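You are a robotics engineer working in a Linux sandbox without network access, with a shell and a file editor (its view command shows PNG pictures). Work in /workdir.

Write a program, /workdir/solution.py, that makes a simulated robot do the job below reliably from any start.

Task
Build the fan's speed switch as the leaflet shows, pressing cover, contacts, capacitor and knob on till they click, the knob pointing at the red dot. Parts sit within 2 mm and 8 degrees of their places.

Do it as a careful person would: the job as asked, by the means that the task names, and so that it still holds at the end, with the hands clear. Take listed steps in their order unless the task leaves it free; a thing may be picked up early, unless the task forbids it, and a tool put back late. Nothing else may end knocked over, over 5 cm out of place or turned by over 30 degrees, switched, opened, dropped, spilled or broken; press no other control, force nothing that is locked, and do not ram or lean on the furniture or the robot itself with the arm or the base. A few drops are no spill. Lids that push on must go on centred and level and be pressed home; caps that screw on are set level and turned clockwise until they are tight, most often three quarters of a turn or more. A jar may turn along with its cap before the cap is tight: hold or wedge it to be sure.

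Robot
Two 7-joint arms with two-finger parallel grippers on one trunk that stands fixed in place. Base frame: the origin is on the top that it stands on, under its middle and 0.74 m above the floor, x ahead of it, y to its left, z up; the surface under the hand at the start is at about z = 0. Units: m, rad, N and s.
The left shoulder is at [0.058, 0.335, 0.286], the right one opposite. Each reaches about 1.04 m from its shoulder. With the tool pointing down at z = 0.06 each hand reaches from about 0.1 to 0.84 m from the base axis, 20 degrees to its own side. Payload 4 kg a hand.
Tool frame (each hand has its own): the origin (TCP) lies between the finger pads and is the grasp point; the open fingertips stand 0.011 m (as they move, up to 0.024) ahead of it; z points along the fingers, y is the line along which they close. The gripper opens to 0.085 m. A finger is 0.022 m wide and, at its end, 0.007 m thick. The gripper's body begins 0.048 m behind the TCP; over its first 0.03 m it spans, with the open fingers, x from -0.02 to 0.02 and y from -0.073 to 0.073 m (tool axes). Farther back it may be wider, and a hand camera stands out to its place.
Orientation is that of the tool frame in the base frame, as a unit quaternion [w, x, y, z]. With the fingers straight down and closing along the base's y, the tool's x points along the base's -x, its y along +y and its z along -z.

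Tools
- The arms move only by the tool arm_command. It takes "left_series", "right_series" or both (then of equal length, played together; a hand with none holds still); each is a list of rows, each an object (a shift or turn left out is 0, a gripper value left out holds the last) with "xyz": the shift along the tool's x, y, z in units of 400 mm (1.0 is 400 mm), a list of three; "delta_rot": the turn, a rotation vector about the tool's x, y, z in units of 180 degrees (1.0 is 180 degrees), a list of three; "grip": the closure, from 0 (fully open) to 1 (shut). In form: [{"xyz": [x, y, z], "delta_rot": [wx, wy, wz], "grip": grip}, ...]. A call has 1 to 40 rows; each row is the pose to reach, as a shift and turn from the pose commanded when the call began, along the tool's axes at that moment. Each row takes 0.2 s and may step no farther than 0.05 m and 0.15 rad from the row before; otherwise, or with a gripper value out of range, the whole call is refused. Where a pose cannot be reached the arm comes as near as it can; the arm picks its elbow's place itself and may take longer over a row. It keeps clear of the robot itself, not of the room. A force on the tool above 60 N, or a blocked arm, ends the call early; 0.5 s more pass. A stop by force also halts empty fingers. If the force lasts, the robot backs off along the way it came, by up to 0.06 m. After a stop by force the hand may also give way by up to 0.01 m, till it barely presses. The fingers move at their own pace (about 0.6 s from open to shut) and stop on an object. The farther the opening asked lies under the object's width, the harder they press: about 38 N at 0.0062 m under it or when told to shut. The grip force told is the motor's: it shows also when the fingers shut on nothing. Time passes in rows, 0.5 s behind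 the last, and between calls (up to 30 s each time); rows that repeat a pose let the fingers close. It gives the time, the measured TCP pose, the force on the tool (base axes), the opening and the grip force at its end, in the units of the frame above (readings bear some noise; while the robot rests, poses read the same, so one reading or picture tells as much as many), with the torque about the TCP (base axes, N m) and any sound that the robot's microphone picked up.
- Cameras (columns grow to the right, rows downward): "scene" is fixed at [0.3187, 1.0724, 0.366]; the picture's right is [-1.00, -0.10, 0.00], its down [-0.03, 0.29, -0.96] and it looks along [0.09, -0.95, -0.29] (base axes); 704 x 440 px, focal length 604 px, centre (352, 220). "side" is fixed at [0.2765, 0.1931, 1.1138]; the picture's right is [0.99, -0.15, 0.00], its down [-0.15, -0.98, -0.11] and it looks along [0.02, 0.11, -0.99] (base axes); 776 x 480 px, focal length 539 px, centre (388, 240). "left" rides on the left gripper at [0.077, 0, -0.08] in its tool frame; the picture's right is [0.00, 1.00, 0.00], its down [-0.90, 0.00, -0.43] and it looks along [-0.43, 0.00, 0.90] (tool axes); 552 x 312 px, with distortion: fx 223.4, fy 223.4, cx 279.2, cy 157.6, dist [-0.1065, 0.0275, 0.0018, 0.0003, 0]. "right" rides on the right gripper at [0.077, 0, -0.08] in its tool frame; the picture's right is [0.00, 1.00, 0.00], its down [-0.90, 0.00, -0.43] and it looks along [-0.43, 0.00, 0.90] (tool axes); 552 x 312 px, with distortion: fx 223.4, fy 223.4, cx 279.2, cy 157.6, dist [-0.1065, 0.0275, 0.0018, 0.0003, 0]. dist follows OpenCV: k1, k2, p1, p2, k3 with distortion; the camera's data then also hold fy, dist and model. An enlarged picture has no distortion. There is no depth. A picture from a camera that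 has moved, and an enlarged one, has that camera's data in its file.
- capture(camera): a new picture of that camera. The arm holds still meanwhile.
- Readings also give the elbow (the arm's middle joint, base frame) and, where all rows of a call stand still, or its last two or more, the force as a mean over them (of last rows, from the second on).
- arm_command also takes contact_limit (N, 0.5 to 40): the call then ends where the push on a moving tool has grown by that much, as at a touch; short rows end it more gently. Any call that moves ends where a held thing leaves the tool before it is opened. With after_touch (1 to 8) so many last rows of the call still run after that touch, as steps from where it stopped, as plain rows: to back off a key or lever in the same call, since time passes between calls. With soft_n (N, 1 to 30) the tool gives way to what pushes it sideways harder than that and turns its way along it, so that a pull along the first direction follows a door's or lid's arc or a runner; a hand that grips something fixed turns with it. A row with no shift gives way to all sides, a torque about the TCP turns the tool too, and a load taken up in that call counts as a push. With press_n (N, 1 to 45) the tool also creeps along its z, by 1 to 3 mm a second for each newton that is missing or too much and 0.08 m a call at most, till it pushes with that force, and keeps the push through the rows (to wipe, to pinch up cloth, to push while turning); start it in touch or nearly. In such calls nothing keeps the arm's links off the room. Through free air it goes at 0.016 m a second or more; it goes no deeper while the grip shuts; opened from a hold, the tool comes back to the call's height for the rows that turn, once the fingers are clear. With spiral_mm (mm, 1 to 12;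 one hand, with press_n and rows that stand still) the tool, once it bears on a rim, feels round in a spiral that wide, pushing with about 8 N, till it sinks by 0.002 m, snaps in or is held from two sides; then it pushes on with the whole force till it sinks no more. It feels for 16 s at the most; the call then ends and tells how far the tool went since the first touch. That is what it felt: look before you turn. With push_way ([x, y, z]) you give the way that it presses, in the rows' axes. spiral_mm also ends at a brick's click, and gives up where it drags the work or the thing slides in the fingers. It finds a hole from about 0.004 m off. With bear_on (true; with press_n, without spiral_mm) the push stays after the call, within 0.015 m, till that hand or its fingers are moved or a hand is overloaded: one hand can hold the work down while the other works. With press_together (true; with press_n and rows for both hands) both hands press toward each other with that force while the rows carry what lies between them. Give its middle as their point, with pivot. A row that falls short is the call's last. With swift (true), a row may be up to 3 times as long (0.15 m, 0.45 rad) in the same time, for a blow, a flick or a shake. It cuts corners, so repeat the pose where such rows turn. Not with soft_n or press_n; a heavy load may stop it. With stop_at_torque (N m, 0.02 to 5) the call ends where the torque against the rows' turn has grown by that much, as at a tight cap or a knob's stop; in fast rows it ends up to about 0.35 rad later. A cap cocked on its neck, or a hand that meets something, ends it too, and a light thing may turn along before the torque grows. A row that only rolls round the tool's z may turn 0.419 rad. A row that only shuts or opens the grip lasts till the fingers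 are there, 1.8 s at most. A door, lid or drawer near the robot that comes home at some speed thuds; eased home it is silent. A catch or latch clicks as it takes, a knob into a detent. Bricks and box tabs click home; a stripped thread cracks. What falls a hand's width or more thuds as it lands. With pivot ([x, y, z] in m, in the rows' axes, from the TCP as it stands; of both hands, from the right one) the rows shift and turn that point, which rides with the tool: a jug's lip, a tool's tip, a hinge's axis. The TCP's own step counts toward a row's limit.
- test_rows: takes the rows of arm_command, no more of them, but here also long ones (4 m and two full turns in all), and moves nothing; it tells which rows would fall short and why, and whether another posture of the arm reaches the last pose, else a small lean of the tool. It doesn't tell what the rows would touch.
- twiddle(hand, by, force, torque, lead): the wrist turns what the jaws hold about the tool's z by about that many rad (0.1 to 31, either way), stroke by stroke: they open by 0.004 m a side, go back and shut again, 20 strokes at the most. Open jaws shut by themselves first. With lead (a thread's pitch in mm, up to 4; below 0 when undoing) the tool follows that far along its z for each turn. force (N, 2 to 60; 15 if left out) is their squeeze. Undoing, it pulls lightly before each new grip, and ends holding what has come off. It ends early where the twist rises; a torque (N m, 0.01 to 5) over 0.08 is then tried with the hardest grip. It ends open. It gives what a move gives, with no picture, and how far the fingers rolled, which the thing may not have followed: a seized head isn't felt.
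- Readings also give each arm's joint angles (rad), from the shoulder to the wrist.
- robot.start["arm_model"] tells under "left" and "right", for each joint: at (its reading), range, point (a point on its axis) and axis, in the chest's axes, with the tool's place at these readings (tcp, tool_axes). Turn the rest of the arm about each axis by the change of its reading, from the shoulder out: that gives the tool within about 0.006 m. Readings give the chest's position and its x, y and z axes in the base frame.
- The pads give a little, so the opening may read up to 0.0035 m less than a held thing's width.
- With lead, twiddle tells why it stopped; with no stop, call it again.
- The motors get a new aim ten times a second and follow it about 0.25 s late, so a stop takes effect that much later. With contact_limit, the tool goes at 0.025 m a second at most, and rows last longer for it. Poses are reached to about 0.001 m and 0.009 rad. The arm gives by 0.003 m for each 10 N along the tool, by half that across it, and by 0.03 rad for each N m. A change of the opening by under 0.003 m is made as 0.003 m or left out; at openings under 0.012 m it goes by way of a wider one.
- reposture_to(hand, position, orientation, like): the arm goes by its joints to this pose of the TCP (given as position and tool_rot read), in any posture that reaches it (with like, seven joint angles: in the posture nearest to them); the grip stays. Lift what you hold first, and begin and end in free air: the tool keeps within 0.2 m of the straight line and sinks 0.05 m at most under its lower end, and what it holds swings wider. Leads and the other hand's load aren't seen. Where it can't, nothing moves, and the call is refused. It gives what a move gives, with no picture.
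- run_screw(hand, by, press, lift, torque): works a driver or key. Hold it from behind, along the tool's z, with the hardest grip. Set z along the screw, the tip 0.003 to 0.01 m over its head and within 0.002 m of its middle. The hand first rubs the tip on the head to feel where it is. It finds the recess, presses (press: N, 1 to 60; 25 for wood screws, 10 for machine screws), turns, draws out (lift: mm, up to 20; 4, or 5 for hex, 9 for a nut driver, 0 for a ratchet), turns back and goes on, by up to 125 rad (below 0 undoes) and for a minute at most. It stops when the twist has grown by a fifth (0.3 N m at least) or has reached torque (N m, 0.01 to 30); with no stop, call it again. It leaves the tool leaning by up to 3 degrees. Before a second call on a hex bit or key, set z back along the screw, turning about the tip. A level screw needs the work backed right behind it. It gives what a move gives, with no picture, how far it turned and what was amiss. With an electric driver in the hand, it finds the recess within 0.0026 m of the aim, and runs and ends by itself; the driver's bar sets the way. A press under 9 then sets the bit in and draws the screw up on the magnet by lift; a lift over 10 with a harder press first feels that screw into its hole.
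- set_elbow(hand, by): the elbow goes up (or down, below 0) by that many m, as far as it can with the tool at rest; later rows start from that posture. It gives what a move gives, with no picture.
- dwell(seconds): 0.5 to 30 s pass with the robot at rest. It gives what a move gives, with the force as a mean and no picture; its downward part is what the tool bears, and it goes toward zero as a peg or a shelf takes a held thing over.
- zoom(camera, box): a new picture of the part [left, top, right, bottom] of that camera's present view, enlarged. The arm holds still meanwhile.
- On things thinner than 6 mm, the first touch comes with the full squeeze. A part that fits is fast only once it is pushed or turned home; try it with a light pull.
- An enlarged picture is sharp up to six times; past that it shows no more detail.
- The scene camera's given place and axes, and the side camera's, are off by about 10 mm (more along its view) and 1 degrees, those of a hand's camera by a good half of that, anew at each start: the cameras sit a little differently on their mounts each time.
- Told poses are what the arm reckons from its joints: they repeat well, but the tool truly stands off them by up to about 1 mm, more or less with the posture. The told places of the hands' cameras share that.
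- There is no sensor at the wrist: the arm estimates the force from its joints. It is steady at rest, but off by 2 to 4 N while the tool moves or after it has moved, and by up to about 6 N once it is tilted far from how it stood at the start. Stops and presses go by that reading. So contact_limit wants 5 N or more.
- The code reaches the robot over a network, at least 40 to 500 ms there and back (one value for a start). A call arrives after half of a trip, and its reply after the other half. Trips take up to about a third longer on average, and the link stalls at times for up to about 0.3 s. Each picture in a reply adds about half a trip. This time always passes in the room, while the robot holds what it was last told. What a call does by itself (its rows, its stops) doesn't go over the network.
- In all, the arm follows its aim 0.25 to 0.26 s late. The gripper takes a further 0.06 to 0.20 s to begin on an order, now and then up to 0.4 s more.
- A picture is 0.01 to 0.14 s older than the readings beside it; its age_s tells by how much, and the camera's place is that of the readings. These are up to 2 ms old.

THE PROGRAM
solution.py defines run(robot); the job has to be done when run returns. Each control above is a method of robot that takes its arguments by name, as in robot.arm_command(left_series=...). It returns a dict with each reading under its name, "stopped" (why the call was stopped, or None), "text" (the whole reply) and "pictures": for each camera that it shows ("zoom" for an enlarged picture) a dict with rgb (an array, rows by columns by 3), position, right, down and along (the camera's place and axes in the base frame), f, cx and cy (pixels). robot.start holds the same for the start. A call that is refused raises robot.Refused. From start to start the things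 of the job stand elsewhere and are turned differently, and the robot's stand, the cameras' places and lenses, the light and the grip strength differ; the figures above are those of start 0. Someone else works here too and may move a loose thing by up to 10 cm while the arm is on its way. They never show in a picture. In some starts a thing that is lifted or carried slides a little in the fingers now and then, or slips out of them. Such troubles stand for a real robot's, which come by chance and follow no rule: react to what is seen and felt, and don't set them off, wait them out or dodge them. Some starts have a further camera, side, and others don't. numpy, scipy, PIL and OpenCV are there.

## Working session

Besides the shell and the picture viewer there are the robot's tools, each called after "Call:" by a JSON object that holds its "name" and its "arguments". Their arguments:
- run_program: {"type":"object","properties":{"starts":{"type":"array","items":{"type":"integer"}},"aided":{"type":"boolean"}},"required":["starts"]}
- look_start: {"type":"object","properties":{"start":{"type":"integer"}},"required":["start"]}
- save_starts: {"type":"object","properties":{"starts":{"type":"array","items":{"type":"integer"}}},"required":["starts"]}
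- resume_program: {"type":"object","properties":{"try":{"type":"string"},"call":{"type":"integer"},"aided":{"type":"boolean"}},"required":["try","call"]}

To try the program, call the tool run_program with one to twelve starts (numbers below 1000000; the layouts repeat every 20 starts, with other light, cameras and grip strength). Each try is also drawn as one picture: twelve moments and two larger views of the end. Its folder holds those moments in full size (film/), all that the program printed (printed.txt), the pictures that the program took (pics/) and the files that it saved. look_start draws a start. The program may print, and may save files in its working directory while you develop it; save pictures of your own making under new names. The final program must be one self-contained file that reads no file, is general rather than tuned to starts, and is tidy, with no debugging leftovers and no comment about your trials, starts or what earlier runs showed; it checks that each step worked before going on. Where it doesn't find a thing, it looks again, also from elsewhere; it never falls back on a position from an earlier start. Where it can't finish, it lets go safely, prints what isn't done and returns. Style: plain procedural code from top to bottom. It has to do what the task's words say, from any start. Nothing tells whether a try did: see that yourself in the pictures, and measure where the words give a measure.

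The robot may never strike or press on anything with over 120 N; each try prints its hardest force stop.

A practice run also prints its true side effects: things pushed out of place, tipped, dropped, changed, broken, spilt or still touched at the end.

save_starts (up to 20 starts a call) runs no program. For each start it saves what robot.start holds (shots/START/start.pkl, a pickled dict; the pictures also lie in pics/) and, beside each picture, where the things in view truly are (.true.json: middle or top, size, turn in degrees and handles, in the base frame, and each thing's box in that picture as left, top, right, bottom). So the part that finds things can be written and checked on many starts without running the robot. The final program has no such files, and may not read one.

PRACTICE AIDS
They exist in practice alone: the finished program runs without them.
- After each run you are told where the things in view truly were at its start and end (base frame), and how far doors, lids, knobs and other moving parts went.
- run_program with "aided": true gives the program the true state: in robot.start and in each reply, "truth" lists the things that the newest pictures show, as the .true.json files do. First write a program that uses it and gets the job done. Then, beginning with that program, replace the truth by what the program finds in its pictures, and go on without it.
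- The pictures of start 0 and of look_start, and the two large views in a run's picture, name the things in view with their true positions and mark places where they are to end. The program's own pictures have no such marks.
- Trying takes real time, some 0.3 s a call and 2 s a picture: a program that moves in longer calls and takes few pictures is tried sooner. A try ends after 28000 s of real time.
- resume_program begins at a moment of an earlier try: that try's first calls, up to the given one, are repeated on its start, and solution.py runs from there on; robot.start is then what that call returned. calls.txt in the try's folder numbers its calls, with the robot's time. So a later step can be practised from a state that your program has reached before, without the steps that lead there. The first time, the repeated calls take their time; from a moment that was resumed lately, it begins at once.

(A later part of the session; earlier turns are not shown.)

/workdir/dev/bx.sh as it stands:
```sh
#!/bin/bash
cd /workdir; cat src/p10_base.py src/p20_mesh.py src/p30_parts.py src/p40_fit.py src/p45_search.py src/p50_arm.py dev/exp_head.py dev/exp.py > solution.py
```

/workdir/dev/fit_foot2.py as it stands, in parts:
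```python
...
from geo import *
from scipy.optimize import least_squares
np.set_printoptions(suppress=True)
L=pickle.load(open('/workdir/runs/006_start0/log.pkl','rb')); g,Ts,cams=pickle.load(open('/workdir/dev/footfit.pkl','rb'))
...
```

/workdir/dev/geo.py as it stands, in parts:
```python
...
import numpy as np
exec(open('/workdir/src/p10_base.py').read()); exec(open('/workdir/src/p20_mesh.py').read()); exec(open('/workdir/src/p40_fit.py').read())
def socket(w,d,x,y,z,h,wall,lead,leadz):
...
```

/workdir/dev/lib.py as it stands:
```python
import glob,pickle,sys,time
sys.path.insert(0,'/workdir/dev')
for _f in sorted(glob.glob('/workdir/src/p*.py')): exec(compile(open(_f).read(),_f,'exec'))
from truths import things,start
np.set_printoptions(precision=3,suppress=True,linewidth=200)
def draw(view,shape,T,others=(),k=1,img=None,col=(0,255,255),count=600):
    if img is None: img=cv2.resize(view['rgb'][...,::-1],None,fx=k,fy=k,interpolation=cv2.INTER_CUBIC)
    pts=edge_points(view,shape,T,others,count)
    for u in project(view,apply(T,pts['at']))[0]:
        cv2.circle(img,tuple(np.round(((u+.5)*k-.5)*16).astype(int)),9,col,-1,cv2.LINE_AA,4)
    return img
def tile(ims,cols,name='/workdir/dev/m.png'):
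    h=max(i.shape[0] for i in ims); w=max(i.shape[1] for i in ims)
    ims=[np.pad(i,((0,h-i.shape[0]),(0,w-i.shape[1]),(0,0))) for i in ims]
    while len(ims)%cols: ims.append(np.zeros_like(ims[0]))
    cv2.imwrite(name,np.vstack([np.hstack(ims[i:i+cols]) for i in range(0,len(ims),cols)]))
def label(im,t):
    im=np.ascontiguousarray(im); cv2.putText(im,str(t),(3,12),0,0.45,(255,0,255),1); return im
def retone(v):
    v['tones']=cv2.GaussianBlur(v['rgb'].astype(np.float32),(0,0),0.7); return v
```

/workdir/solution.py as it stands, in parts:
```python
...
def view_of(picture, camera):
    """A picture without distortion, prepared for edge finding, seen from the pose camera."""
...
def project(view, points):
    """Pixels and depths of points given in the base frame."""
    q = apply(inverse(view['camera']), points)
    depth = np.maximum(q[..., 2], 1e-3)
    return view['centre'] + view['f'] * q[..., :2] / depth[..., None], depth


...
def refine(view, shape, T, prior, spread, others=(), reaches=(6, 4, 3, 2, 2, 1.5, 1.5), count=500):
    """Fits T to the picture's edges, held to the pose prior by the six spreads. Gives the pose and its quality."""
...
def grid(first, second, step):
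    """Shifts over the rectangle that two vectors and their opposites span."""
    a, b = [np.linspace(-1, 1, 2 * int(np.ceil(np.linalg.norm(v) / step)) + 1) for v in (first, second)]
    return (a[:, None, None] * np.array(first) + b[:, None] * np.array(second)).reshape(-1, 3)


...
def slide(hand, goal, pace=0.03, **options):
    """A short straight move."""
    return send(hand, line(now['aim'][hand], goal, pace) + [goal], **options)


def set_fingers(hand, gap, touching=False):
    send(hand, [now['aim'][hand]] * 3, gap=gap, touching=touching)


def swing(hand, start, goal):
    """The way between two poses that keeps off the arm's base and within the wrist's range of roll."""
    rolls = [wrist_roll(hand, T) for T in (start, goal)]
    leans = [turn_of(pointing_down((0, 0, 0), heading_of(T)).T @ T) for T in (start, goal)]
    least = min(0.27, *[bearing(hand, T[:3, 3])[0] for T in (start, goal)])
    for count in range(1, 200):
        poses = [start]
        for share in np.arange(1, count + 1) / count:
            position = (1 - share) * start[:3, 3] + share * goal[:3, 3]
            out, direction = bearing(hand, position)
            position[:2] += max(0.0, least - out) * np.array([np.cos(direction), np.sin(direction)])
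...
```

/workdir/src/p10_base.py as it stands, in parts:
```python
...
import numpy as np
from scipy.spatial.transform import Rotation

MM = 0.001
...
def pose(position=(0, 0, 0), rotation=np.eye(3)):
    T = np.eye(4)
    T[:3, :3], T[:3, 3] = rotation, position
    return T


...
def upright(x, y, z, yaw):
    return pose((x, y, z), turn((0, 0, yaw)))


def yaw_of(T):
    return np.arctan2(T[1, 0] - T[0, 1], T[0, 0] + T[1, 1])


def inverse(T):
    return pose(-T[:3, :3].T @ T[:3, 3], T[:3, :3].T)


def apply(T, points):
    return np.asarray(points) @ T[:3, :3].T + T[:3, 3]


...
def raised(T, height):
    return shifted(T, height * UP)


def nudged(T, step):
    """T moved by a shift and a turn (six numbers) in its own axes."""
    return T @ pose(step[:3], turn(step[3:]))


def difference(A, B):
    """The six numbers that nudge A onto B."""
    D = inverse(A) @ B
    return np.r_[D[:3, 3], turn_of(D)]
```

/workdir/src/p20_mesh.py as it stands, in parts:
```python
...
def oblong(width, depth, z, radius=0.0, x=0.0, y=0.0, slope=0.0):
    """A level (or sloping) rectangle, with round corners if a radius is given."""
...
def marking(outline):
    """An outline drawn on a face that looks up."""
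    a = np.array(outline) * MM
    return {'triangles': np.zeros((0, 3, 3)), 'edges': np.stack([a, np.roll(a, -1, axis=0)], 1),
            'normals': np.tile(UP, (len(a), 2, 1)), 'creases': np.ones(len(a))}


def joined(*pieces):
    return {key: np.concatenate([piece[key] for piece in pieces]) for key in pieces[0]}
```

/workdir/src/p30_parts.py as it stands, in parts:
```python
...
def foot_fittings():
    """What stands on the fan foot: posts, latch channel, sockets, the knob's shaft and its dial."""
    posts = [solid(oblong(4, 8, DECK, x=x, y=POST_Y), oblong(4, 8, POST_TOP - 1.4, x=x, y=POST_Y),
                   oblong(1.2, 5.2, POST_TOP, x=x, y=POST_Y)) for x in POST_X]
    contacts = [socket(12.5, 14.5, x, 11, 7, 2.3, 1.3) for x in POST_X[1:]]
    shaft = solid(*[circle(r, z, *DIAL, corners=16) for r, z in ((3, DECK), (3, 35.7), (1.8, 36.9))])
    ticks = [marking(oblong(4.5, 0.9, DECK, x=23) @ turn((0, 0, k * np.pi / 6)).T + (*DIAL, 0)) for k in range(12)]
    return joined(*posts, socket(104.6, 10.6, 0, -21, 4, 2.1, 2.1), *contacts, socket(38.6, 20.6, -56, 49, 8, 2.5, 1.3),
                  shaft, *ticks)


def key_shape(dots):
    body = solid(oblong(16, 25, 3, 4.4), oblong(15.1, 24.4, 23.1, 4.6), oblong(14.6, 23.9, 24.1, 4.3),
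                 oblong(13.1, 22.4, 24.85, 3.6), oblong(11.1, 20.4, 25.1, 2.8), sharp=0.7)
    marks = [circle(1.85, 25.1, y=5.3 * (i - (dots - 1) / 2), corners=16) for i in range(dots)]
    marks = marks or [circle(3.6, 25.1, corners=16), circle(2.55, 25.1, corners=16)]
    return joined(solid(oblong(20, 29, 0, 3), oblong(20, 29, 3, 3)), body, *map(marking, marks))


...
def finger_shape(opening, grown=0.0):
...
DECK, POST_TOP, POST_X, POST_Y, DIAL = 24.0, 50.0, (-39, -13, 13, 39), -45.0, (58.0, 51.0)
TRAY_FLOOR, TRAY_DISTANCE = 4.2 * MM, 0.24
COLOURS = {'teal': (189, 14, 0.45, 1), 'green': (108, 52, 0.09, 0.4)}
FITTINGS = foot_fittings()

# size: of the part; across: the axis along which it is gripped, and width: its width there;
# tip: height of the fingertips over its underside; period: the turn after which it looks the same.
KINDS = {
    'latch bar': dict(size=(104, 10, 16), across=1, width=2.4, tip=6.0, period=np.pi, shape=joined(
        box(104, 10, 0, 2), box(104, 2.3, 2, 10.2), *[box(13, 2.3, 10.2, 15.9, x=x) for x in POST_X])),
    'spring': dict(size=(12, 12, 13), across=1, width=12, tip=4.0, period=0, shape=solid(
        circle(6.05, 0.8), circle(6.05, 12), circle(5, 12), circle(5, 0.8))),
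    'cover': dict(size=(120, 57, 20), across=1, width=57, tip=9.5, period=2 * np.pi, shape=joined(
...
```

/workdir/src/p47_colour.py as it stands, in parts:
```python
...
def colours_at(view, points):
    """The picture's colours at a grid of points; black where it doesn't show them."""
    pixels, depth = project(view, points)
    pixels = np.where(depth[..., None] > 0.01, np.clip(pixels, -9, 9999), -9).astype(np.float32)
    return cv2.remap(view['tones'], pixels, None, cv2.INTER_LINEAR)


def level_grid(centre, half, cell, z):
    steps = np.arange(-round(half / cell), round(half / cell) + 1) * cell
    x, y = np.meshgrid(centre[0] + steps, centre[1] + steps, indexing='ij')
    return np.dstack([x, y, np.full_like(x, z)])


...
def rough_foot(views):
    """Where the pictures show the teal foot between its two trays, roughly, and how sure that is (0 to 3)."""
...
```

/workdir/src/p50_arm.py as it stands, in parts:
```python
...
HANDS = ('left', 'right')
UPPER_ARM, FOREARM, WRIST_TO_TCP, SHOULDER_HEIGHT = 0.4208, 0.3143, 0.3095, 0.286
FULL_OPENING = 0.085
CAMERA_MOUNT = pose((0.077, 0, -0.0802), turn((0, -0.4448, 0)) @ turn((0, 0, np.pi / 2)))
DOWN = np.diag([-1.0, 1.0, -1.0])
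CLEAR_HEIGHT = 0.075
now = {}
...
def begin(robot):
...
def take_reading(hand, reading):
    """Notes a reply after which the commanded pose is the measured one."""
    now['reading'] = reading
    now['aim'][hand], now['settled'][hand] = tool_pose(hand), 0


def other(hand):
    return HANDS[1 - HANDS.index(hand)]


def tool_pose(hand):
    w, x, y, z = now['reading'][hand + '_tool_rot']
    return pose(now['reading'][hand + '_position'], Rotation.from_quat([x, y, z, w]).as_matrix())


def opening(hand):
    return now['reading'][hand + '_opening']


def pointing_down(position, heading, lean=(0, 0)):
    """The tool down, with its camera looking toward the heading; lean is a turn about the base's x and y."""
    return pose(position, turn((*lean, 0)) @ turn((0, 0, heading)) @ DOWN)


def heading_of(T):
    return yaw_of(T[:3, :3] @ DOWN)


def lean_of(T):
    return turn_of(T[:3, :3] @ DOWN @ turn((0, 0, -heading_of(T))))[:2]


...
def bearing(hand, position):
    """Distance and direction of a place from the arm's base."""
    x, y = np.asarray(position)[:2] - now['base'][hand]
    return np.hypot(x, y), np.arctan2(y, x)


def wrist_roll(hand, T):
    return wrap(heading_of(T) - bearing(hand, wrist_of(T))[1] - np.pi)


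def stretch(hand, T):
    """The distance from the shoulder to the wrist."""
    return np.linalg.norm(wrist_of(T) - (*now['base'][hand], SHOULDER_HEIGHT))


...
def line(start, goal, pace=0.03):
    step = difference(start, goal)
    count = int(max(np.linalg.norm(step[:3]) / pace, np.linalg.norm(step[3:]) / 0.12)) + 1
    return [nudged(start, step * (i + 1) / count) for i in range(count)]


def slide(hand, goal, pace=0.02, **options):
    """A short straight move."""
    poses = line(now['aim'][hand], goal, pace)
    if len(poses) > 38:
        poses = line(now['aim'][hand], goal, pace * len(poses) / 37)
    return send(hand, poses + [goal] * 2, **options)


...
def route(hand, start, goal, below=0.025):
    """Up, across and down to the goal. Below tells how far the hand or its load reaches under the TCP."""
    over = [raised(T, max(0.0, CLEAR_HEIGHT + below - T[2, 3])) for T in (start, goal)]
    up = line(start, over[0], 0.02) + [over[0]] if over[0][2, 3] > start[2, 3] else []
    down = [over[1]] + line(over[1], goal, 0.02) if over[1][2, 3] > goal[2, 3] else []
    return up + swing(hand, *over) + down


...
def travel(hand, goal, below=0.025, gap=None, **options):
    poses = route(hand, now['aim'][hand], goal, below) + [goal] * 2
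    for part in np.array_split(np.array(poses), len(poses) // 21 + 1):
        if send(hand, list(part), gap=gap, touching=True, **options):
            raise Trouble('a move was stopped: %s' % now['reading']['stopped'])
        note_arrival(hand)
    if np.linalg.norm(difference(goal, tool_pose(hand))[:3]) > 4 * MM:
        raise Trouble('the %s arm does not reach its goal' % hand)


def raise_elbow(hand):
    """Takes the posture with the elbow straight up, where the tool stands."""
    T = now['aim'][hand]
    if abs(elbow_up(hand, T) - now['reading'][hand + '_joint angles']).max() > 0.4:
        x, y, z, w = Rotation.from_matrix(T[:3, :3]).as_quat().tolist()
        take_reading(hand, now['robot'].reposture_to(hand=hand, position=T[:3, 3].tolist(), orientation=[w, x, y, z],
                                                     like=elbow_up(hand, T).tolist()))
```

```bash
cd /workdir; python - <<'E'
s=open('src/p50_arm.py').read()
s=s.replace("""    poses = route(hand, now['aim'][hand], goal, below) + [goal] * 2
    for part in np.array_split(np.array(poses), len(poses) // 21 + 1):
        if send(hand, list(part), gap=gap, touching=True, **options):
            raise Trouble('a move was stopped: %s' % now['reading']['stopped'])
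        note_arrival(hand)
""","""    poses = route(hand, now['aim'][hand], goal, below)
    for part in np.array_split(np.array(poses), len(poses) // 21 + 1):
        if send(hand, [*part, part[-1]], gap=gap, **options):
            raise Trouble('a move was stopped: %s' % now['reading']['stopped'])
""")
s=s.replace('''    poses = line(now['aim'][hand], goal, pace)
    if len(poses) > 38:
        poses = line(now['aim'][hand], goal, pace * len(poses) / 37)
    return send(hand, poses + [goal] * 2, **options)
''','''    return send(hand, line(now['aim'][hand], goal, pace) + [goal], **options)


def feel_down(hand, goal, force, pace=0.005):
    """Goes straight down to the goal, or until the push has grown by the force. Tells whether it was stopped."""
    stopped = slide(hand, goal, pace, contact_limit=force, touching=True)
    if stopped:
        now['aim'][hand] = raised(goal, tool_pose(hand)[2, 3] - goal[2, 3])
    return bool(stopped)


def press(hand, force, **options):
    """Pushes straight down with the force, where the tool stands."""
    T = now['aim'][hand]
    if not send(hand, [T] * 5, press_n=force, push_way=(-T[2, :3]).tolist(), **options):
        now['aim'][hand] = raised(now['aim'][hand], -ARM_GIVE * max(0.0, now['reading'][hand + '_ft_force'][2]))
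''')
s=s.replace("FULL_OPENING = 0.085\n","FULL_OPENING, ARM_GIVE = 0.085, 0.32 * MM\n")
open('src/p50_arm.py','w').write(s)
s=open('src/p20_mesh.py').read()
open('src/p20_mesh.py','w').write(s)
s=open('src/p30_parts.py').read()
s=s.replace('''def key_shape(dots):''','''def foot_outline():
    outline = oblong(188, 161, DECK, 21)
    outline[:, 0] *= 1 + outline[:, 1] / 2100
    return marking(outline)


def key_shape(dots):''')
s=s.replace("FITTINGS = foot_fittings()\n","FITTINGS = foot_fittings()\nFOOT = joined(FITTINGS, foot_outline())\n")
s=s.replace("for k in range(12)]","for k in range(12)]")
open('src/p30_parts.py','w').write(s)
E
cat > src/p55_cameras.py <<'E'


# ---------------------------------------------------------------- the cameras

def told_pose(picture):
    axes = np.stack([picture['right'], picture['down'], picture['along']], 1)
    return pose(picture['position'], Rotation.from_matrix(axes).as_matrix())


def fixed_views(pictures):
    return [view_of(picture, told_pose(picture)) for picture in pictures.values()]


def mount_of(hand):
    return now['mount'].get(hand, CAMERA_MOUNT)


def hand_view(hand, picture):
    """A hand camera's picture, with the camera's corrected pose, the tool's pose and the fingers in it."""
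    tool = told_pose(picture) @ inverse(CAMERA_MOUNT)
    view = view_of(picture, tool @ mount_of(hand))
    view.update(tool=tool, fingers=(finger_shape(opening(hand), 0.4), tool))
    return view


def wide_view(hand):
    return hand_view(hand, now['robot'].capture(camera=hand)['pictures'][hand])


def lens_pixels(hand, points):
    """Where points fall in the hand camera's plain picture, and that picture's size."""
    lens = now['robot'].start['pictures'][hand]
    q = apply(inverse(tool_pose(hand) @ mount_of(hand)), points)
    xy = q[:, :2] / np.maximum(q[:, 2:], 0.01)
    r2 = np.minimum((xy ** 2).sum(1, keepdims=True), 2)
    k1, k2 = lens.get('dist', (0, 0))[:2]
    size = np.array(lens['rgb'].shape[1::-1])
    return np.clip(lens['f'] * xy * (1 + k1 * r2 + k2 * r2 ** 2) + (lens['cx'], lens['cy']), 0, size), size


def enlarged(hand, middle, half, size):
    middle = np.clip(middle, half, size - half)
    edges = np.r_[middle - half, middle + half].round().astype(int).tolist()
    return hand_view(hand, now['robot'].zoom(camera=hand, box=edges)['pictures']['zoom'])


def look_at(hand, points, margin):
    """An enlarged picture from the hand's camera that shows the points with a margin round them."""
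    pixels, size = lens_pixels(hand, (np.asarray(points)[:, None] + margin * np.r_[np.eye(3), -np.eye(3)]).reshape(-1, 3))
    low, high = pixels.min(0), pixels.max(0)
    return enlarged(hand, (low + high) / 2, size / 2 * np.clip(((high - low) / size).max(), 1 / 6, 0.98), size)


def mosaic(hand, centre, half):
    """A sharp view straight down on a square of the table, pieced together from enlarged pictures."""
    cell, enlargement = 0.45 * MM, 2.5
    pixels, size = lens_pixels(hand, level_grid(centre, half, half / 4, 0).reshape(-1, 3))
    low, high, reach = pixels.min(0), pixels.max(0), size / 2 / enlargement
    counts = np.ceil(np.maximum(high - low - 2 * reach, 0) / (1.85 * reach)).astype(int) + 1
    columns, rows = [np.linspace(low[k] + reach[k], high[k] - reach[k], counts[k]) for k in (0, 1)]
    pieces = [enlarged(hand, np.array([u, v]), reach, size) for u in columns for v in rows]
    floor = level_grid(centre, half, cell, 0)
    total, weights = 0, 1e-6
    for piece in pieces:
        spots = project(piece, floor)[0]
        weight = np.clip(np.minimum(spots - 2, piece['size'] - 3 - spots).min(-1, keepdims=True), 0, 20)
        total, weights = total + weight * colours_at({**piece, 'tones': piece['rgb']}, floor), weights + weight
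    eye = pieces[0]['camera'][:3, 3]
    flat = {'rgb': (total / weights).astype(np.uint8), 'f': eye[2] / cell,
            'cx': (eye[1] - floor[0, 0, 1]) / cell + 0.5, 'cy': (eye[0] - floor[0, 0, 0]) / cell + 0.5}
    view = view_of(flat, pose(eye, [[0, 1, 0], [1, 0, 0], [0, 0, -1]]))
    view.update(tool=pieces[0]['tool'], fingers=pieces[0]['fingers'], shown=weights[..., 0] > 1)
    return view
E
cat > src/p60_room.py <<'E'


# ---------------------------------------------------------------- room for the arms

def work_places():
    """The middles of the foot and of the trays to its sides."""
    return apply(now['bench'], [(x, 0, 0) for x in (0, -TRAY_DISTANCE, TRAY_DISTANCE)])


def has_room(hand):
    """Whether the arm stands in front of the work. Behind it, the wall and its shelf leave the elbow no room."""
    return apply(inverse(now['bench']), (*now['base'][hand], 0))[1] < -0.01


def within_reach(hand, T):
    """A first test of a pose: the arm's stretch, the wrist's roll, and room for the camera."""
    camera = apply(T, (0.08, 0, -0.085))
    _, y, z = apply(inverse(now['bench']), camera)
    columns = np.linalg.norm(np.array([(0, 0), *now['base'].values()]) - camera[:2], axis=1)
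    return (0.25 < stretch(hand, T) < 0.72 and abs(wrist_roll(hand, T)) < 2.7
            and columns.min() > 0.1 and y < 0.11 + 0.45 * z)


def effort(hand, start, goal):
    """A measure of how long a move takes."""
    return max(np.linalg.norm(goal[:2, 3] - start[:2, 3]) / 0.25, abs(wrist_roll(hand, goal) - wrist_roll(hand, start)))


def out_of_the_way(hand, position, slack=0.0):
    """Whether an arm with its tool at this position points away from the work."""
    base = now['base'][hand]
    arm = np.linspace(base, position[:2], 12)
    return all(np.linalg.norm(arm - place, axis=1).min() > min(0.26, 0.94 * np.linalg.norm(place - base)) - slack
               for place in work_places()[:, :2])


def park(hand):
    """Takes an arm out of the other's way by the shortest swing, unless it is there already."""
    start = now['aim'][hand]
    if out_of_the_way(hand, start[:3, 3], 0.015):
        return
    direction = bearing(hand, start[:3, 3])[1]
    height = 0.2 if start[2, 3] < 0.2 else min(start[2, 3], 0.26)
    for angle in direction + np.array(sorted(np.arange(-2.4, 2.41, 0.05), key=abs)):
        position = np.r_[now['base'][hand] + 0.31 * np.array([np.cos(angle), np.sin(angle)]), height]
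        if out_of_the_way(hand, position) and np.linalg.norm(position[:2]) > 0.3:
            break
    else:
        raise Trouble('the %s arm has nowhere to wait' % hand)
    goal = pointing_down(position, angle + np.pi + np.clip(wrist_roll(hand, start), -2.5, 2.5))
    if has_room(hand):
        travel(hand, goal, below=height - CLEAR_HEIGHT)
        return
    for T in route(hand, start, goal):
        excess = now['reading'][hand + '_elbow'][2] - 0.58
        if excess > 0.01:
            take_reading(hand, now['robot'].set_elbow(hand=hand, by=-excess))
        if slide(hand, T, 0.04, contact_limit=20):
            raise Trouble('the %s arm met something on its way aside' % hand)


def go_over(hand, place, height=0.17, below=0.025, gap=None, shun=()):
    """Brings the hand's camera over a place, from another side than the headings to shun."""
    options = []
    for shift in grid((0.12, 0, 0), (0, 0.12, 0), 0.03):
        for heading in np.arange(12) * np.pi / 6:
            T = pointing_down((*(place[:2] + shift[:2]), height), heading)
            if within_reach(hand, T) and within_reach(hand, raised(T, -0.03)):
                ahead, aside = T[:2, :2].T @ shift[:2]
                cost = np.hypot(ahead - 0.02, 0.6 * aside) / 0.02 + effort(hand, now['aim'][hand], T)
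                options.append((cost + sum(8 * np.cos(heading - old) for old in shun), T))
    options.sort(key=lambda option: option[0])
    for _, T in options[:4] + options[4::12]:
        if reachable(hand, T):
            travel(hand, T, below, gap)
            return
    raise Trouble('the %s arm finds no place to look from' % hand)
E
cat > src/p70_foot.py <<'E'


# ---------------------------------------------------------------- finding the foot

def box_corners(T, width, depth, bottom, top):
    return apply(T, np.array([(x * width / 2, y * depth / 2, z) for x in (-1, 1) for y in (-1, 1) for z in (bottom, top)]) * MM)


def fitting_corners(foot):
    return box_corners(foot, 165, 125, DECK, DECK + 10) + apply(pose(rotation=foot[:3, :3]), (0, 0.01, 0))


def placed_things(foot):
    return [(KINDS[kind]['shape'], foot @ place) for kind, place in now['placed']]


def search_foot(hand, held=()):
    """Looks for the foot in the hand camera's whole picture. Gives its pose, or None."""
    sure, rough = rough_foot([wide_view(hand)])
    if sure < 0.2:
        return None
    view = look_at(hand, box_corners(rough, 200, 200, 0, DECK), 0.02)
    shape = joined(FOOT, *[moved(*thing) for thing in placed_things(np.eye(4))])
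    guesses = [upright(*rough[:2, 3], 0, yaw) for yaw in np.arange(0, 2 * np.pi, 0.07)]
    T, quality = locate(view, shape, guesses, grid((0.045, 0, 0), (0, 0.045, 0), 3 * MM), 3 * MM,
                        (0.01, 0.01, 0.01, 0.02, 0.02, 0.05), [view['fingers'], *held])
    return T if quality > 0.45 else None


def find_foot(hand, near, held=(), below=0.025):
    """Finds the foot with the hand's camera: from over the place where it is thought to be, then from round there."""
    for shift in ((0, 0), (0, -0.08), (-0.18, 0), (0.18, 0), (-0.3, -0.08), (0.3, -0.08)):
        try:
            go_over(hand, apply(near, (*shift, 0)), below=below, gap=None if held else FULL_OPENING)
        except Trouble:
            continue
        T = search_foot(hand, [(shape, tool_pose(hand) @ hold) for shape, hold in held])
        if T is not None:
            now['foot'] = upright(*T[:2, 3], 0, yaw_of(T))
            return
    raise Trouble('the fan foot is not to be seen')


def solve_mount(hand, sightings):
    """Finds how the camera sits on the hand, and the foot on the table, from sightings of it at several headings."""
    marks = box_corners(np.eye(4), 140, 110, DECK, POST_TOP)

    def misfits(x):
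        foot = now['foot'] @ upright(x[6], x[7], 0, x[8])
        errors = [x[:6] / (0.02, 0.02, 0.02, 0.03, 0.03, 0.03)]
        for view, T in sightings:
            corrected = {**view, 'camera': view['tool'] @ nudged(CAMERA_MOUNT, x[:6])}
            errors.append((project(corrected, apply(foot, marks))[0] - project(view, apply(T, marks))[0]).ravel())
        return np.concatenate(errors)

    fit = least_squares(misfits, np.zeros(9), x_scale=0.001, loss='soft_l1')
    now['mount'][hand] = nudged(CAMERA_MOUNT, fit.x[:6])
    now['foot'] = now['foot'] @ upright(fit.x[6], fit.x[7], 0, fit.x[8])
    return np.sqrt(np.mean(fit.fun[6:] ** 2))


def calibrate(hand):
    """Measures the camera's true place on the hand by looking at the foot from all round."""
    for attempt in range(3):
        find_foot(hand, now['foot'])
        middle = apply(now['foot'], (0, -0.01 * attempt, 0.14))
        sign = np.sign(wrist_roll(hand, now['aim'][hand])) or 1
        sightings = []
        for roll in sign * np.array([2.2, 0.75, -0.75, -2.2]):
            goal = pointing_down(middle, bearing(hand, middle)[1] + np.pi + roll)
            if not reachable(hand, goal):
                continue
            travel(hand, goal)
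            view = look_at(hand, fitting_corners(now['foot']), 0.015)
            others = [view['fingers'], *placed_things(now['foot'])]
            guesses = [nudged(now['foot'], (0, 0, 0, 0, 0, yaw)) for yaw in (0, -0.03, 0.03)]
            T, quality = locate(view, FOOT, guesses, grid((0.03, 0, 0), (0, 0.03, 0), 2 * MM), 2 * MM,
                                (0.01, 0.01, 0.01, 0.02, 0.02, 0.03), others)
            T, quality = refine(view, FITTINGS, T, T, (0.01, 0.01, 0.01, 0.03, 0.03, 0.03),
                                [view['fingers'], *placed_things(T)], (3, 3, 2, 2, 1.5, 1.5, 1.5), 900)
            if quality > 0.5:
                sightings.append((view, T))
        if len(sightings) >= 3 and solve_mount(hand, sightings) < 3:
            return
    now['mount'].pop(hand, None)
    raise Trouble('the %s camera could not be calibrated' % hand)


def take_over(hand):
    """Makes this hand the working one."""
    if now['hand'] == hand:
        return
    park(other(hand))
    now['hand'] = hand
    if hand not in now['mount']:
        go_over(hand, apply(now['foot'], (0, -0.04, 0)), 0.2, gap=FULL_OPENING)
        raise_elbow(hand)
        calibrate(hand)
E
python - <<'E'
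s=open('/workdir/src/p10_base.py').read()
s=s.replace("from scipy.spatial.transform import Rotation","from scipy.optimize import least_squares\nfrom scipy.spatial.transform import Rotation")
open('/workdir/src/p10_base.py','w').write(s)
s=open('/workdir/src/p20_mesh.py').read()
s+='''

def moved(shape, T):
    return {**shape, 'triangles': apply(T, shape['triangles']), 'edges': apply(T, shape['edges']),
            'normals': shape['normals'] @ T[:3, :3].T}
'''
open('/workdir/src/p20_mesh.py','w').write(s)
E
cat > dev/debug.py <<'E'


# ======== development logging
import pickle, time as _time, traceback
LOG=[]
def log(*a):
    with open('trace.txt','a') as f: print(*a,file=f)
np.set_printoptions(suppress=True,linewidth=220,precision=3)
def mm(v): return np.round(np.asarray(v)*1e3,1)
def keep(view,shape=None,T=None,q=0,others=(),tag='',**k):
    v={a:b for a,b in view.items() if a not in('tones','rgb','fingers')}; v['jpg']=cv2.imencode('.webp',view['rgb'],[cv2.IMWRITE_WEBP_QUALITY,96])[1]; v['opening']=opening(now['hand']) if now.get('hand') else 0
    name=lambda s:next((n for n,K in KINDS.items() if K['shape'] is s),'FITTINGS' if s is FITTINGS else 'FOOT' if s is FOOT else None)
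    LOG.append(dict(view=v,shape=(name(shape) or 'FOOT') if shape is not None else None,T=T,q=q,others=[(name(s),P) for s,P in others if name(s)],tag=tag,truth=now.get('truth'),**k)); return len(LOG)-1
def caller(n=2):
    import sys
    return sys._getframe(n).f_code.co_name
_send=send
def send(hand,poses,gap=None,touching=False,**o):
    s=_send(hand,poses,gap,touching,**o); r=now['reading']; o.pop('push_way',0)
    log('    send',hand[0],caller(3),len(poses),'' if gap is None else 'gap %.4f'%gap,o or '','to',mm(poses[-1][:3,3]),'err',mm(tool_pose(hand)[:3,3]-poses[-1][:3,3]),'F',r[hand+'_ft_force'],'op',r[hand+'_opening'],r[hand+'_finger_force'],'el',round(r[hand+'_elbow'][2],2),'q7',r[hand+'_joint angles'][6],[l[:110] for l in r['text'].split('\n') if not l.startswith(('left','right','chest','time'))] or '','t',r['time'])
    return s
_locate=locate
def locate(view,shape,guesses,shifts,step,spread,others=(),**k):
    t=_time.time(); T,q=_locate(view,shape,guesses,shifts,step,spread,others,**k)
    if caller() not in QUIET:
        i=keep(view,shape,T,q,others,caller(),guess=guesses[0]); log('  locate#%d'%i,caller(),LOG[i]['shape'],'q %.2f'%q,'d',mm(difference(guesses[0],T)),'%.1fs'%(_time.time()-t))
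    return T,q
QUIET=('parts_in',)
_mosaic=mosaic
def mosaic(hand,centre,half):
    v=_mosaic(hand,centre,half); log('  mosaic#%d'%keep(v,tag='mosaic',foot=now['foot'],placed=list(now['placed'])),mm(centre)); return v
_solve=solve_mount
def solve_mount(hand,s):
    r=_solve(hand,s); log('  mount',hand,len(s),'rms %.2f'%r,mm(difference(CAMERA_MOUNT,now['mount'][hand])),'foot',mm(now['foot'][:3,3]),round(np.degrees(yaw_of(now['foot'])),2)); return r
_reach=reachable
def reachable(hand,*g):
    r=_reach(hand,*g)
    if not r: log('  unreachable',hand,caller(),[(mm(T[:3,3]),round(np.degrees(heading_of(T))),np.round(lean_of(T),2)) for T in g],now.get('why'))
    return r
class Spy:
    def __init__(s,r): s.r=r; s.start=r.start; s.Refused=r.Refused
    def __getattr__(s,n):
        f=getattr(s.r,n)
        def g(**k):
            try: x=f(**k)
            except s.r.Refused as e: log('  REFUSED',n,e); raise
            if n=='test_rows': now['why']=x['text'][:170]
            if n in('reposture_to','set_elbow'): log('  ',n,k.get('by',''),x[k['hand']+'_joint angles'],x[k['hand']+'_elbow'],x['stopped'],x['time'])
            if 'truth' in x and n in('zoom','capture'): now['truth']=x['truth']
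            return x
        return g
_Trouble=Trouble
class Trouble(_Trouble):
    def __init__(s,*a): super().__init__(*a); log('!!! TROUBLE',caller(),*a)
_run=run
def run(robot):
    t=_time.time()
    try: _run(Spy(robot))
    except Exception: log(traceback.format_exc()); raise
    finally:
        pickle.dump(LOG,open('log.pkl','wb')); log('real %.0f s'%(_time.time()-t))
E
cat > dev/stage2.py <<'E'

def run(robot):
    begin(robot)
    sure, now['bench'] = rough_foot(fixed_views({c:p for c,p in robot.start['pictures'].items() if c!='side'}))
    now['foot']=now['bench']; log('rough',sure,mm(now['foot'][:3,3]),np.degrees(yaw_of(now['foot'])))
    hands=sorted([h for h in HANDS if has_room(h)],key=lambda h:abs(bearing(h,now['foot'][:3,3])[0]-.42))
    for hand in hands:
        take_over(hand); now['bench']=now['foot']; park(other(hand))
        for p in work_places()[1:]:
            try:
                go_over(hand,p); mosaic(hand,p,.14)
            except Trouble: pass
    park(hand)
E
cat > dev/b.sh <<'E'
#!/bin/bash
cd /workdir; cat src/p*.py $@ dev/debug.py > solution.py; python -c "import ast;ast.parse(open('solution.py').read())"
E
chmod +x dev/b.sh; dev/b.sh dev/stage2.py; cat >> dev/lib.py <<'E'
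def load(run):
    L=pickle.load(open(glob.glob(f'/workdir/runs/{run}*/log.pkl')[0],'rb'))
    sh=lambda n:FITTINGS if n=='FITTINGS' else FOOT if n=='FOOT' else KINDS[n]['shape']
    for l in L:
        v=l['view']; v['rgb']=cv2.imdecode(v['jpg'],1); retone(v); v['fingers']=(finger_shape(v['opening'],.4),v['tool'])
        l['name']=l['shape']; l['shape']=sh(l['shape']) if l['shape'] else None; l['others']=[v['fingers']]+[(sh(n),P) for n,P in l['others']]
    return L
E
cat > dev/show.py <<'E'
exec(open('/workdir/dev/lib.py').read())
# show.py cols scale run:idx,idx ... [raw]
cols=int(sys.argv[1]); k=float(sys.argv[2]); raw='raw' in sys.argv; ims=[]
for a in sys.argv[3:]:
    if a=='raw': continue
    run,idx=a.split(':'); L=load(run)
    idx=[i for i,l in enumerate(L) if l['tag']==idx] if idx[0].isalpha() else eval('['+idx+']')
    for i in idx:
        l=L[i]; im=draw(l['view'],l['shape'],l['T'],l['others'],k=k) if l['shape'] is not None and not raw else cv2.resize(l['view']['rgb'][...,::-1],None,fx=k,fy=k,interpolation=cv2.INTER_AREA if k<1 else cv2.INTER_CUBIC)
        ims.append(label(im,f"{run}:{i} {l['tag']} {l['q']:.2f}"))
tile(ims,cols)
E
```

```text
(no output)
```

Call:
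{"name": "run_program", "arguments": {"starts": [1,2,14], "aided": true}}

```text
start 1: the program crashed; ended at 45 s after 41 calls; force stops 0; side effects: none; picture: runs/013_start1/film.png
truly, at the start (base frame, m): weighted fan foot middle [0.232, -0.088, 0.025], turned -101.0 degrees; key spring middle [0.155, 0.219, 0.011], turned -88.0 degrees; red switch key middle [0.219, 0.133, 0.017], turned -88.0 degrees; key spring middle [0.156, 0.175, 0.011], turned -88.0 degrees; white switch key middle [0.217, 0.221, 0.017], turned -88.0 degrees; key spring middle [0.157, 0.131, 0.011], turned -88.0 degrees; yellow switch key middle [0.221, 0.089, 0.017], turned -88.0 degrees; key spring middle [0.159, 0.087, 0.011], turned -88.0 degrees; blue switch key middle [0.218, 0.177, 0.017], turned -88.0 degrees; latch bar middle [0.291, 0.158, 0.012], turned -88.0 degrees; contact block middle [0.168, -0.269, 0.016], turned -90.0 degrees; contact block middle [0.168, -0.325, 0.016], turned -90.0 degrees; contact block middle [0.168, -0.381, 0.016], turned -90.0 degrees; switch cover middle [0.3, -0.325, 0.014], turned -90.0 degrees; capacitor middle [0.224, -0.281, 0.019], turned -90.0 degrees; timer knob middle [0.224, -0.369, 0.013], turned -90.0 degrees
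truly, at the end (base frame, m): weighted fan foot middle [0.232, -0.088, 0.025], turned -101.0 degrees; key spring middle [0.155, 0.219, 0.011], turned -88.0 degrees; red switch key middle [0.219, 0.133, 0.017], turned -88.0 degrees; key spring middle [0.156, 0.175, 0.011], turned -88.0 degrees; white switch key middle [0.217, 0.221, 0.017], turned -88.0 degrees; key spring middle [0.157, 0.131, 0.011], turned -88.0 degrees; yellow switch key middle [0.221, 0.089, 0.017], turned -88.0 degrees; key spring middle [0.159, 0.087, 0.011], turned -88.0 degrees; blue switch key middle [0.218, 0.177, 0.017], turned -88.0 degrees; latch bar middle [0.291, 0.158, 0.012], turned -88.0 degrees; contact block middle [0.168, -0.269, 0.016], turned -90.0 degrees; contact block middle [0.168, -0.325, 0.016], turned -90.0 degrees; contact block middle [0.168, -0.381, 0.016], turned -90.0 degrees; switch cover middle [0.3, -0.325, 0.014], turned -90.0 degrees; capacitor middle [0.224, -0.281, 0.019], turned -90.0 degrees; timer knob middle [0.224, -0.369, 0.013], turned -90.0 degrees
Traceback (most recent call last):
  File "solution.py", line 983, in run
    try: _run(Spy(robot))
         ~~~~^^^^^^^^^^^^
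  File "solution.py", line 920, in run
    take_over(hand); now['bench']=now['foot']; park(other(hand))
    ~~~~~~~~~^^^^^^
  File "solution.py", line 907, in take_over
    park(other(hand))
    ~~~~^^^^^^^^^^^^^
  File "solution.py", line 789, in park
    travel(hand, goal, below=height - CLEAR_HEIGHT)
    ~~~~~~^^^^^^^^^^^^^^^^^^^^^^^^^^^^^^^^^^^^^^^^^
  File "solution.py", line 652, in travel
    if send(hand, [*part, part[-1]], gap=gap, **options):
       ~~~~^^^^^^^^^^^^^^^^^^^^^^^^^^^^^^^^^^^^^^^^^^^^^
  File "solution.py", line 944, in send
    s=_send(hand,poses,gap,touching,**o); r=now['reading']; o.pop('push_way',0)
  File "solution.py", line 559, in send
    now['reading'] = reading = now['robot'].arm_command(**{hand + '_series': rows}, **options)
                               ~~~~~~~~~~~~~~~~~~~~~~~~^^^^^^^^^^^^^^^^^^^^^^^^^^^^^^^^^^^^^^^
  File "solution.py", line 970, in g
    try: x=f(**k)
           ~^^^^^
Refused: row 1 steps farther than a row can; nothing moved

start 2: the program crashed; ended at 61 s after 45 calls; force stops 0; side effects: none; picture: runs/013_start2/film.png
truly, at the start (base frame, m): weighted fan foot middle [0.382, 0.209, 0.025], turned -143.0 degrees; key spring middle [0.573, 0.456, 0.011], turned -136.0 degrees; red switch key middle [0.553, 0.35, 0.017], turned -136.0 degrees; key spring middle [0.542, 0.425, 0.011], turned -136.0 degrees; white switch key middle [0.616, 0.411, 0.017], turned -136.0 degrees; key spring middle [0.51, 0.394, 0.011], turned -136.0 degrees; yellow switch key middle [0.522, 0.319, 0.017], turned -136.0 degrees; key spring middle [0.479, 0.363, 0.011], turned -136.0 degrees; blue switch key middle [0.585, 0.38, 0.017], turned -136.0 degrees; latch bar middle [0.619, 0.313, 0.012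], turned -136.0 degrees; contact block middle [0.217, 0.114, 0.016], turned -137.0 degrees; contact block middle [0.177, 0.076, 0.016], turned -137.0 degrees; contact block middle [0.136, 0.037, 0.016], turned -137.0 degrees; switch cover middle [0.267, -0.02, 0.014], turned -137.0 degrees; capacitor middle [0.247, 0.065, 0.019], turned -137.0 degrees; timer knob middle [0.183, 0.005, 0.013], turned -137.0 degrees
truly, at the end (base frame, m): weighted fan foot middle [0.382, 0.209, 0.025], turned -143.0 degrees; key spring middle [0.573, 0.456, 0.011], turned -136.0 degrees; red switch key middle [0.553, 0.35, 0.017], turned -136.0 degrees; key spring middle [0.542, 0.425, 0.011], turned -136.0 degrees; white switch key middle [0.616, 0.411, 0.017], turned -136.0 degrees; key spring middle [0.51, 0.394, 0.011], turned -136.0 degrees; yellow switch key middle [0.522, 0.319, 0.017], turned -136.0 degrees; key spring middle [0.479, 0.363, 0.011], turned -136.0 degrees; blue switch key middle [0.585, 0.38, 0.017], turned -136.0 degrees; latch bar middle [0.619, 0.313, 0.012], turned -136.0 degrees; contact block middle [0.217, 0.114, 0.016], turned -137.0 degrees; contact block middle [0.177, 0.076, 0.016], turned -137.0 degrees; contact block middle [0.136, 0.037, 0.016], turned -137.0 degrees; switch cover middle [0.267, -0.02, 0.014], turned -137.0 degrees; capacitor middle [0.247, 0.065, 0.019], turned -137.0 degrees; timer knob middle [0.183, 0.005, 0.013], turned -137.0 degrees
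Traceback (most recent call last):
  File "solution.py", line 983, in run
    try: _run(Spy(robot))
         ~~~~^^^^^^^^^^^^
  File "solution.py", line 925, in run
    park(hand)
    ~~~~^^^^^^
  File "solution.py", line 789, in park
    travel(hand, goal, below=height - CLEAR_HEIGHT)
    ~~~~~~^^^^^^^^^^^^^^^^^^^^^^^^^^^^^^^^^^^^^^^^^
  File "solution.py", line 652, in travel
    if send(hand, [*part, part[-1]], gap=gap, **options):
       ~~~~^^^^^^^^^^^^^^^^^^^^^^^^^^^^^^^^^^^^^^^^^^^^^
  File "solution.py", line 944, in send
    s=_send(hand,poses,gap,touching,**o); r=now['reading']; o.pop('push_way',0)
  File "solution.py", line 559, in send
    now['reading'] = reading = now['robot'].arm_command(**{hand + '_series': rows}, **options)
                               ~~~~~~~~~~~~~~~~~~~~~~~~^^^^^^^^^^^^^^^^^^^^^^^^^^^^^^^^^^^^^^^
  File "solution.py", line 970, in g
    try: x=f(**k)
           ~^^^^^
Refused: row 1 steps farther than a row can; nothing moved

start 14: the program crashed; ended at 80 s after 75 calls; force stops 0; side effects: none; picture: runs/013_start14/film.png
truly, at the start (base frame, m): weighted fan foot middle [0.187, 0.129, 0.025], turned -89.0 degrees; red switch key middle [0.251, 0.34, 0.017], turned -92.0 degrees; key spring middle [0.19, 0.386, 0.011], turned -92.0 degrees; white switch key middle [0.253, 0.428, 0.017], turned -92.0 degrees; key spring middle [0.189, 0.342, 0.011], turned -92.0 degrees; yellow switch key middle [0.25, 0.296, 0.017], turned -92.0 degrees; key spring middle [0.188, 0.298, 0.011], turned -92.0 degrees; blue switch key middle [0.252, 0.384, 0.017], turned -92.0 degrees; latch bar middle [0.324, 0.36, 0.012], turned -92.0 degrees; contact block middle [0.161, -0.069, 0.016], turned -94.0 degrees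; contact block middle [0.157, -0.125, 0.016], turned -94.0 degrees; contact block middle [0.153, -0.181, 0.016], turned -94.0 degrees; switch cover middle [0.289, -0.134, 0.014], turned -94.0 degrees; capacitor middle [0.216, -0.085, 0.019], turned -94.0 degrees; timer knob middle [0.21, -0.173, 0.013], turned -94.0 degrees; switch leaflet middle [0.499, 0.124, 0.133], turned -92.0 degrees
truly, at the end (base frame, m): weighted fan foot middle [0.187, 0.129, 0.025], turned -89.0 degrees; red switch key middle [0.251, 0.34, 0.017], turned -92.0 degrees; key spring middle [0.19, 0.386, 0.011], turned -92.0 degrees; white switch key middle [0.253, 0.428, 0.017], turned -92.0 degrees; key spring middle [0.189, 0.342, 0.011], turned -92.0 degrees; yellow switch key middle [0.25, 0.296, 0.017], turned -92.0 degrees; key spring middle [0.188, 0.298, 0.011], turned -92.0 degrees; blue switch key middle [0.252, 0.384, 0.017], turned -92.0 degrees; latch bar middle [0.324, 0.36, 0.012], turned -92.0 degrees; contact block middle [0.161, -0.069, 0.016], turned -94.0 degrees; contact block middle [0.157, -0.125, 0.016], turned -94.0 degrees; contact block middle [0.153, -0.181, 0.016], turned -94.0 degrees; switch cover middle [0.289, -0.134, 0.014], turned -94.0 degrees; capacitor middle [0.216, -0.085, 0.019], turned -94.0 degrees; timer knob middle [0.21, -0.173, 0.013], turned -94.0 degrees; contact tray middle [0.229, -0.13, 0.006], turned -94.0 degrees
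Traceback (most recent call last):
  File "solution.py", line 983, in run
    try: _run(Spy(robot))
         ~~~~^^^^^^^^^^^^
  File "solution.py", line 925, in run
    park(hand)
    ~~~~^^^^^^
  File "solution.py", line 789, in park
    travel(hand, goal, below=height - CLEAR_HEIGHT)
    ~~~~~~^^^^^^^^^^^^^^^^^^^^^^^^^^^^^^^^^^^^^^^^^
  File "solution.py", line 652, in travel
    if send(hand, [*part, part[-1]], gap=gap, **options):
       ~~~~^^^^^^^^^^^^^^^^^^^^^^^^^^^^^^^^^^^^^^^^^^^^^
  File "solution.py", line 944, in send
    s=_send(hand,poses,gap,touching,**o); r=now['reading']; o.pop('push_way',0)
  File "solution.py", line 559, in send
    now['reading'] = reading = now['robot'].arm_command(**{hand + '_series': rows}, **options)
                               ~~~~~~~~~~~~~~~~~~~~~~~~^^^^^^^^^^^^^^^^^^^^^^^^^^^^^^^^^^^^^^^
  File "solution.py", line 970, in g
    try: x=f(**k)
           ~^^^^^
Refused: row 9 steps farther than a row can; nothing moved
```

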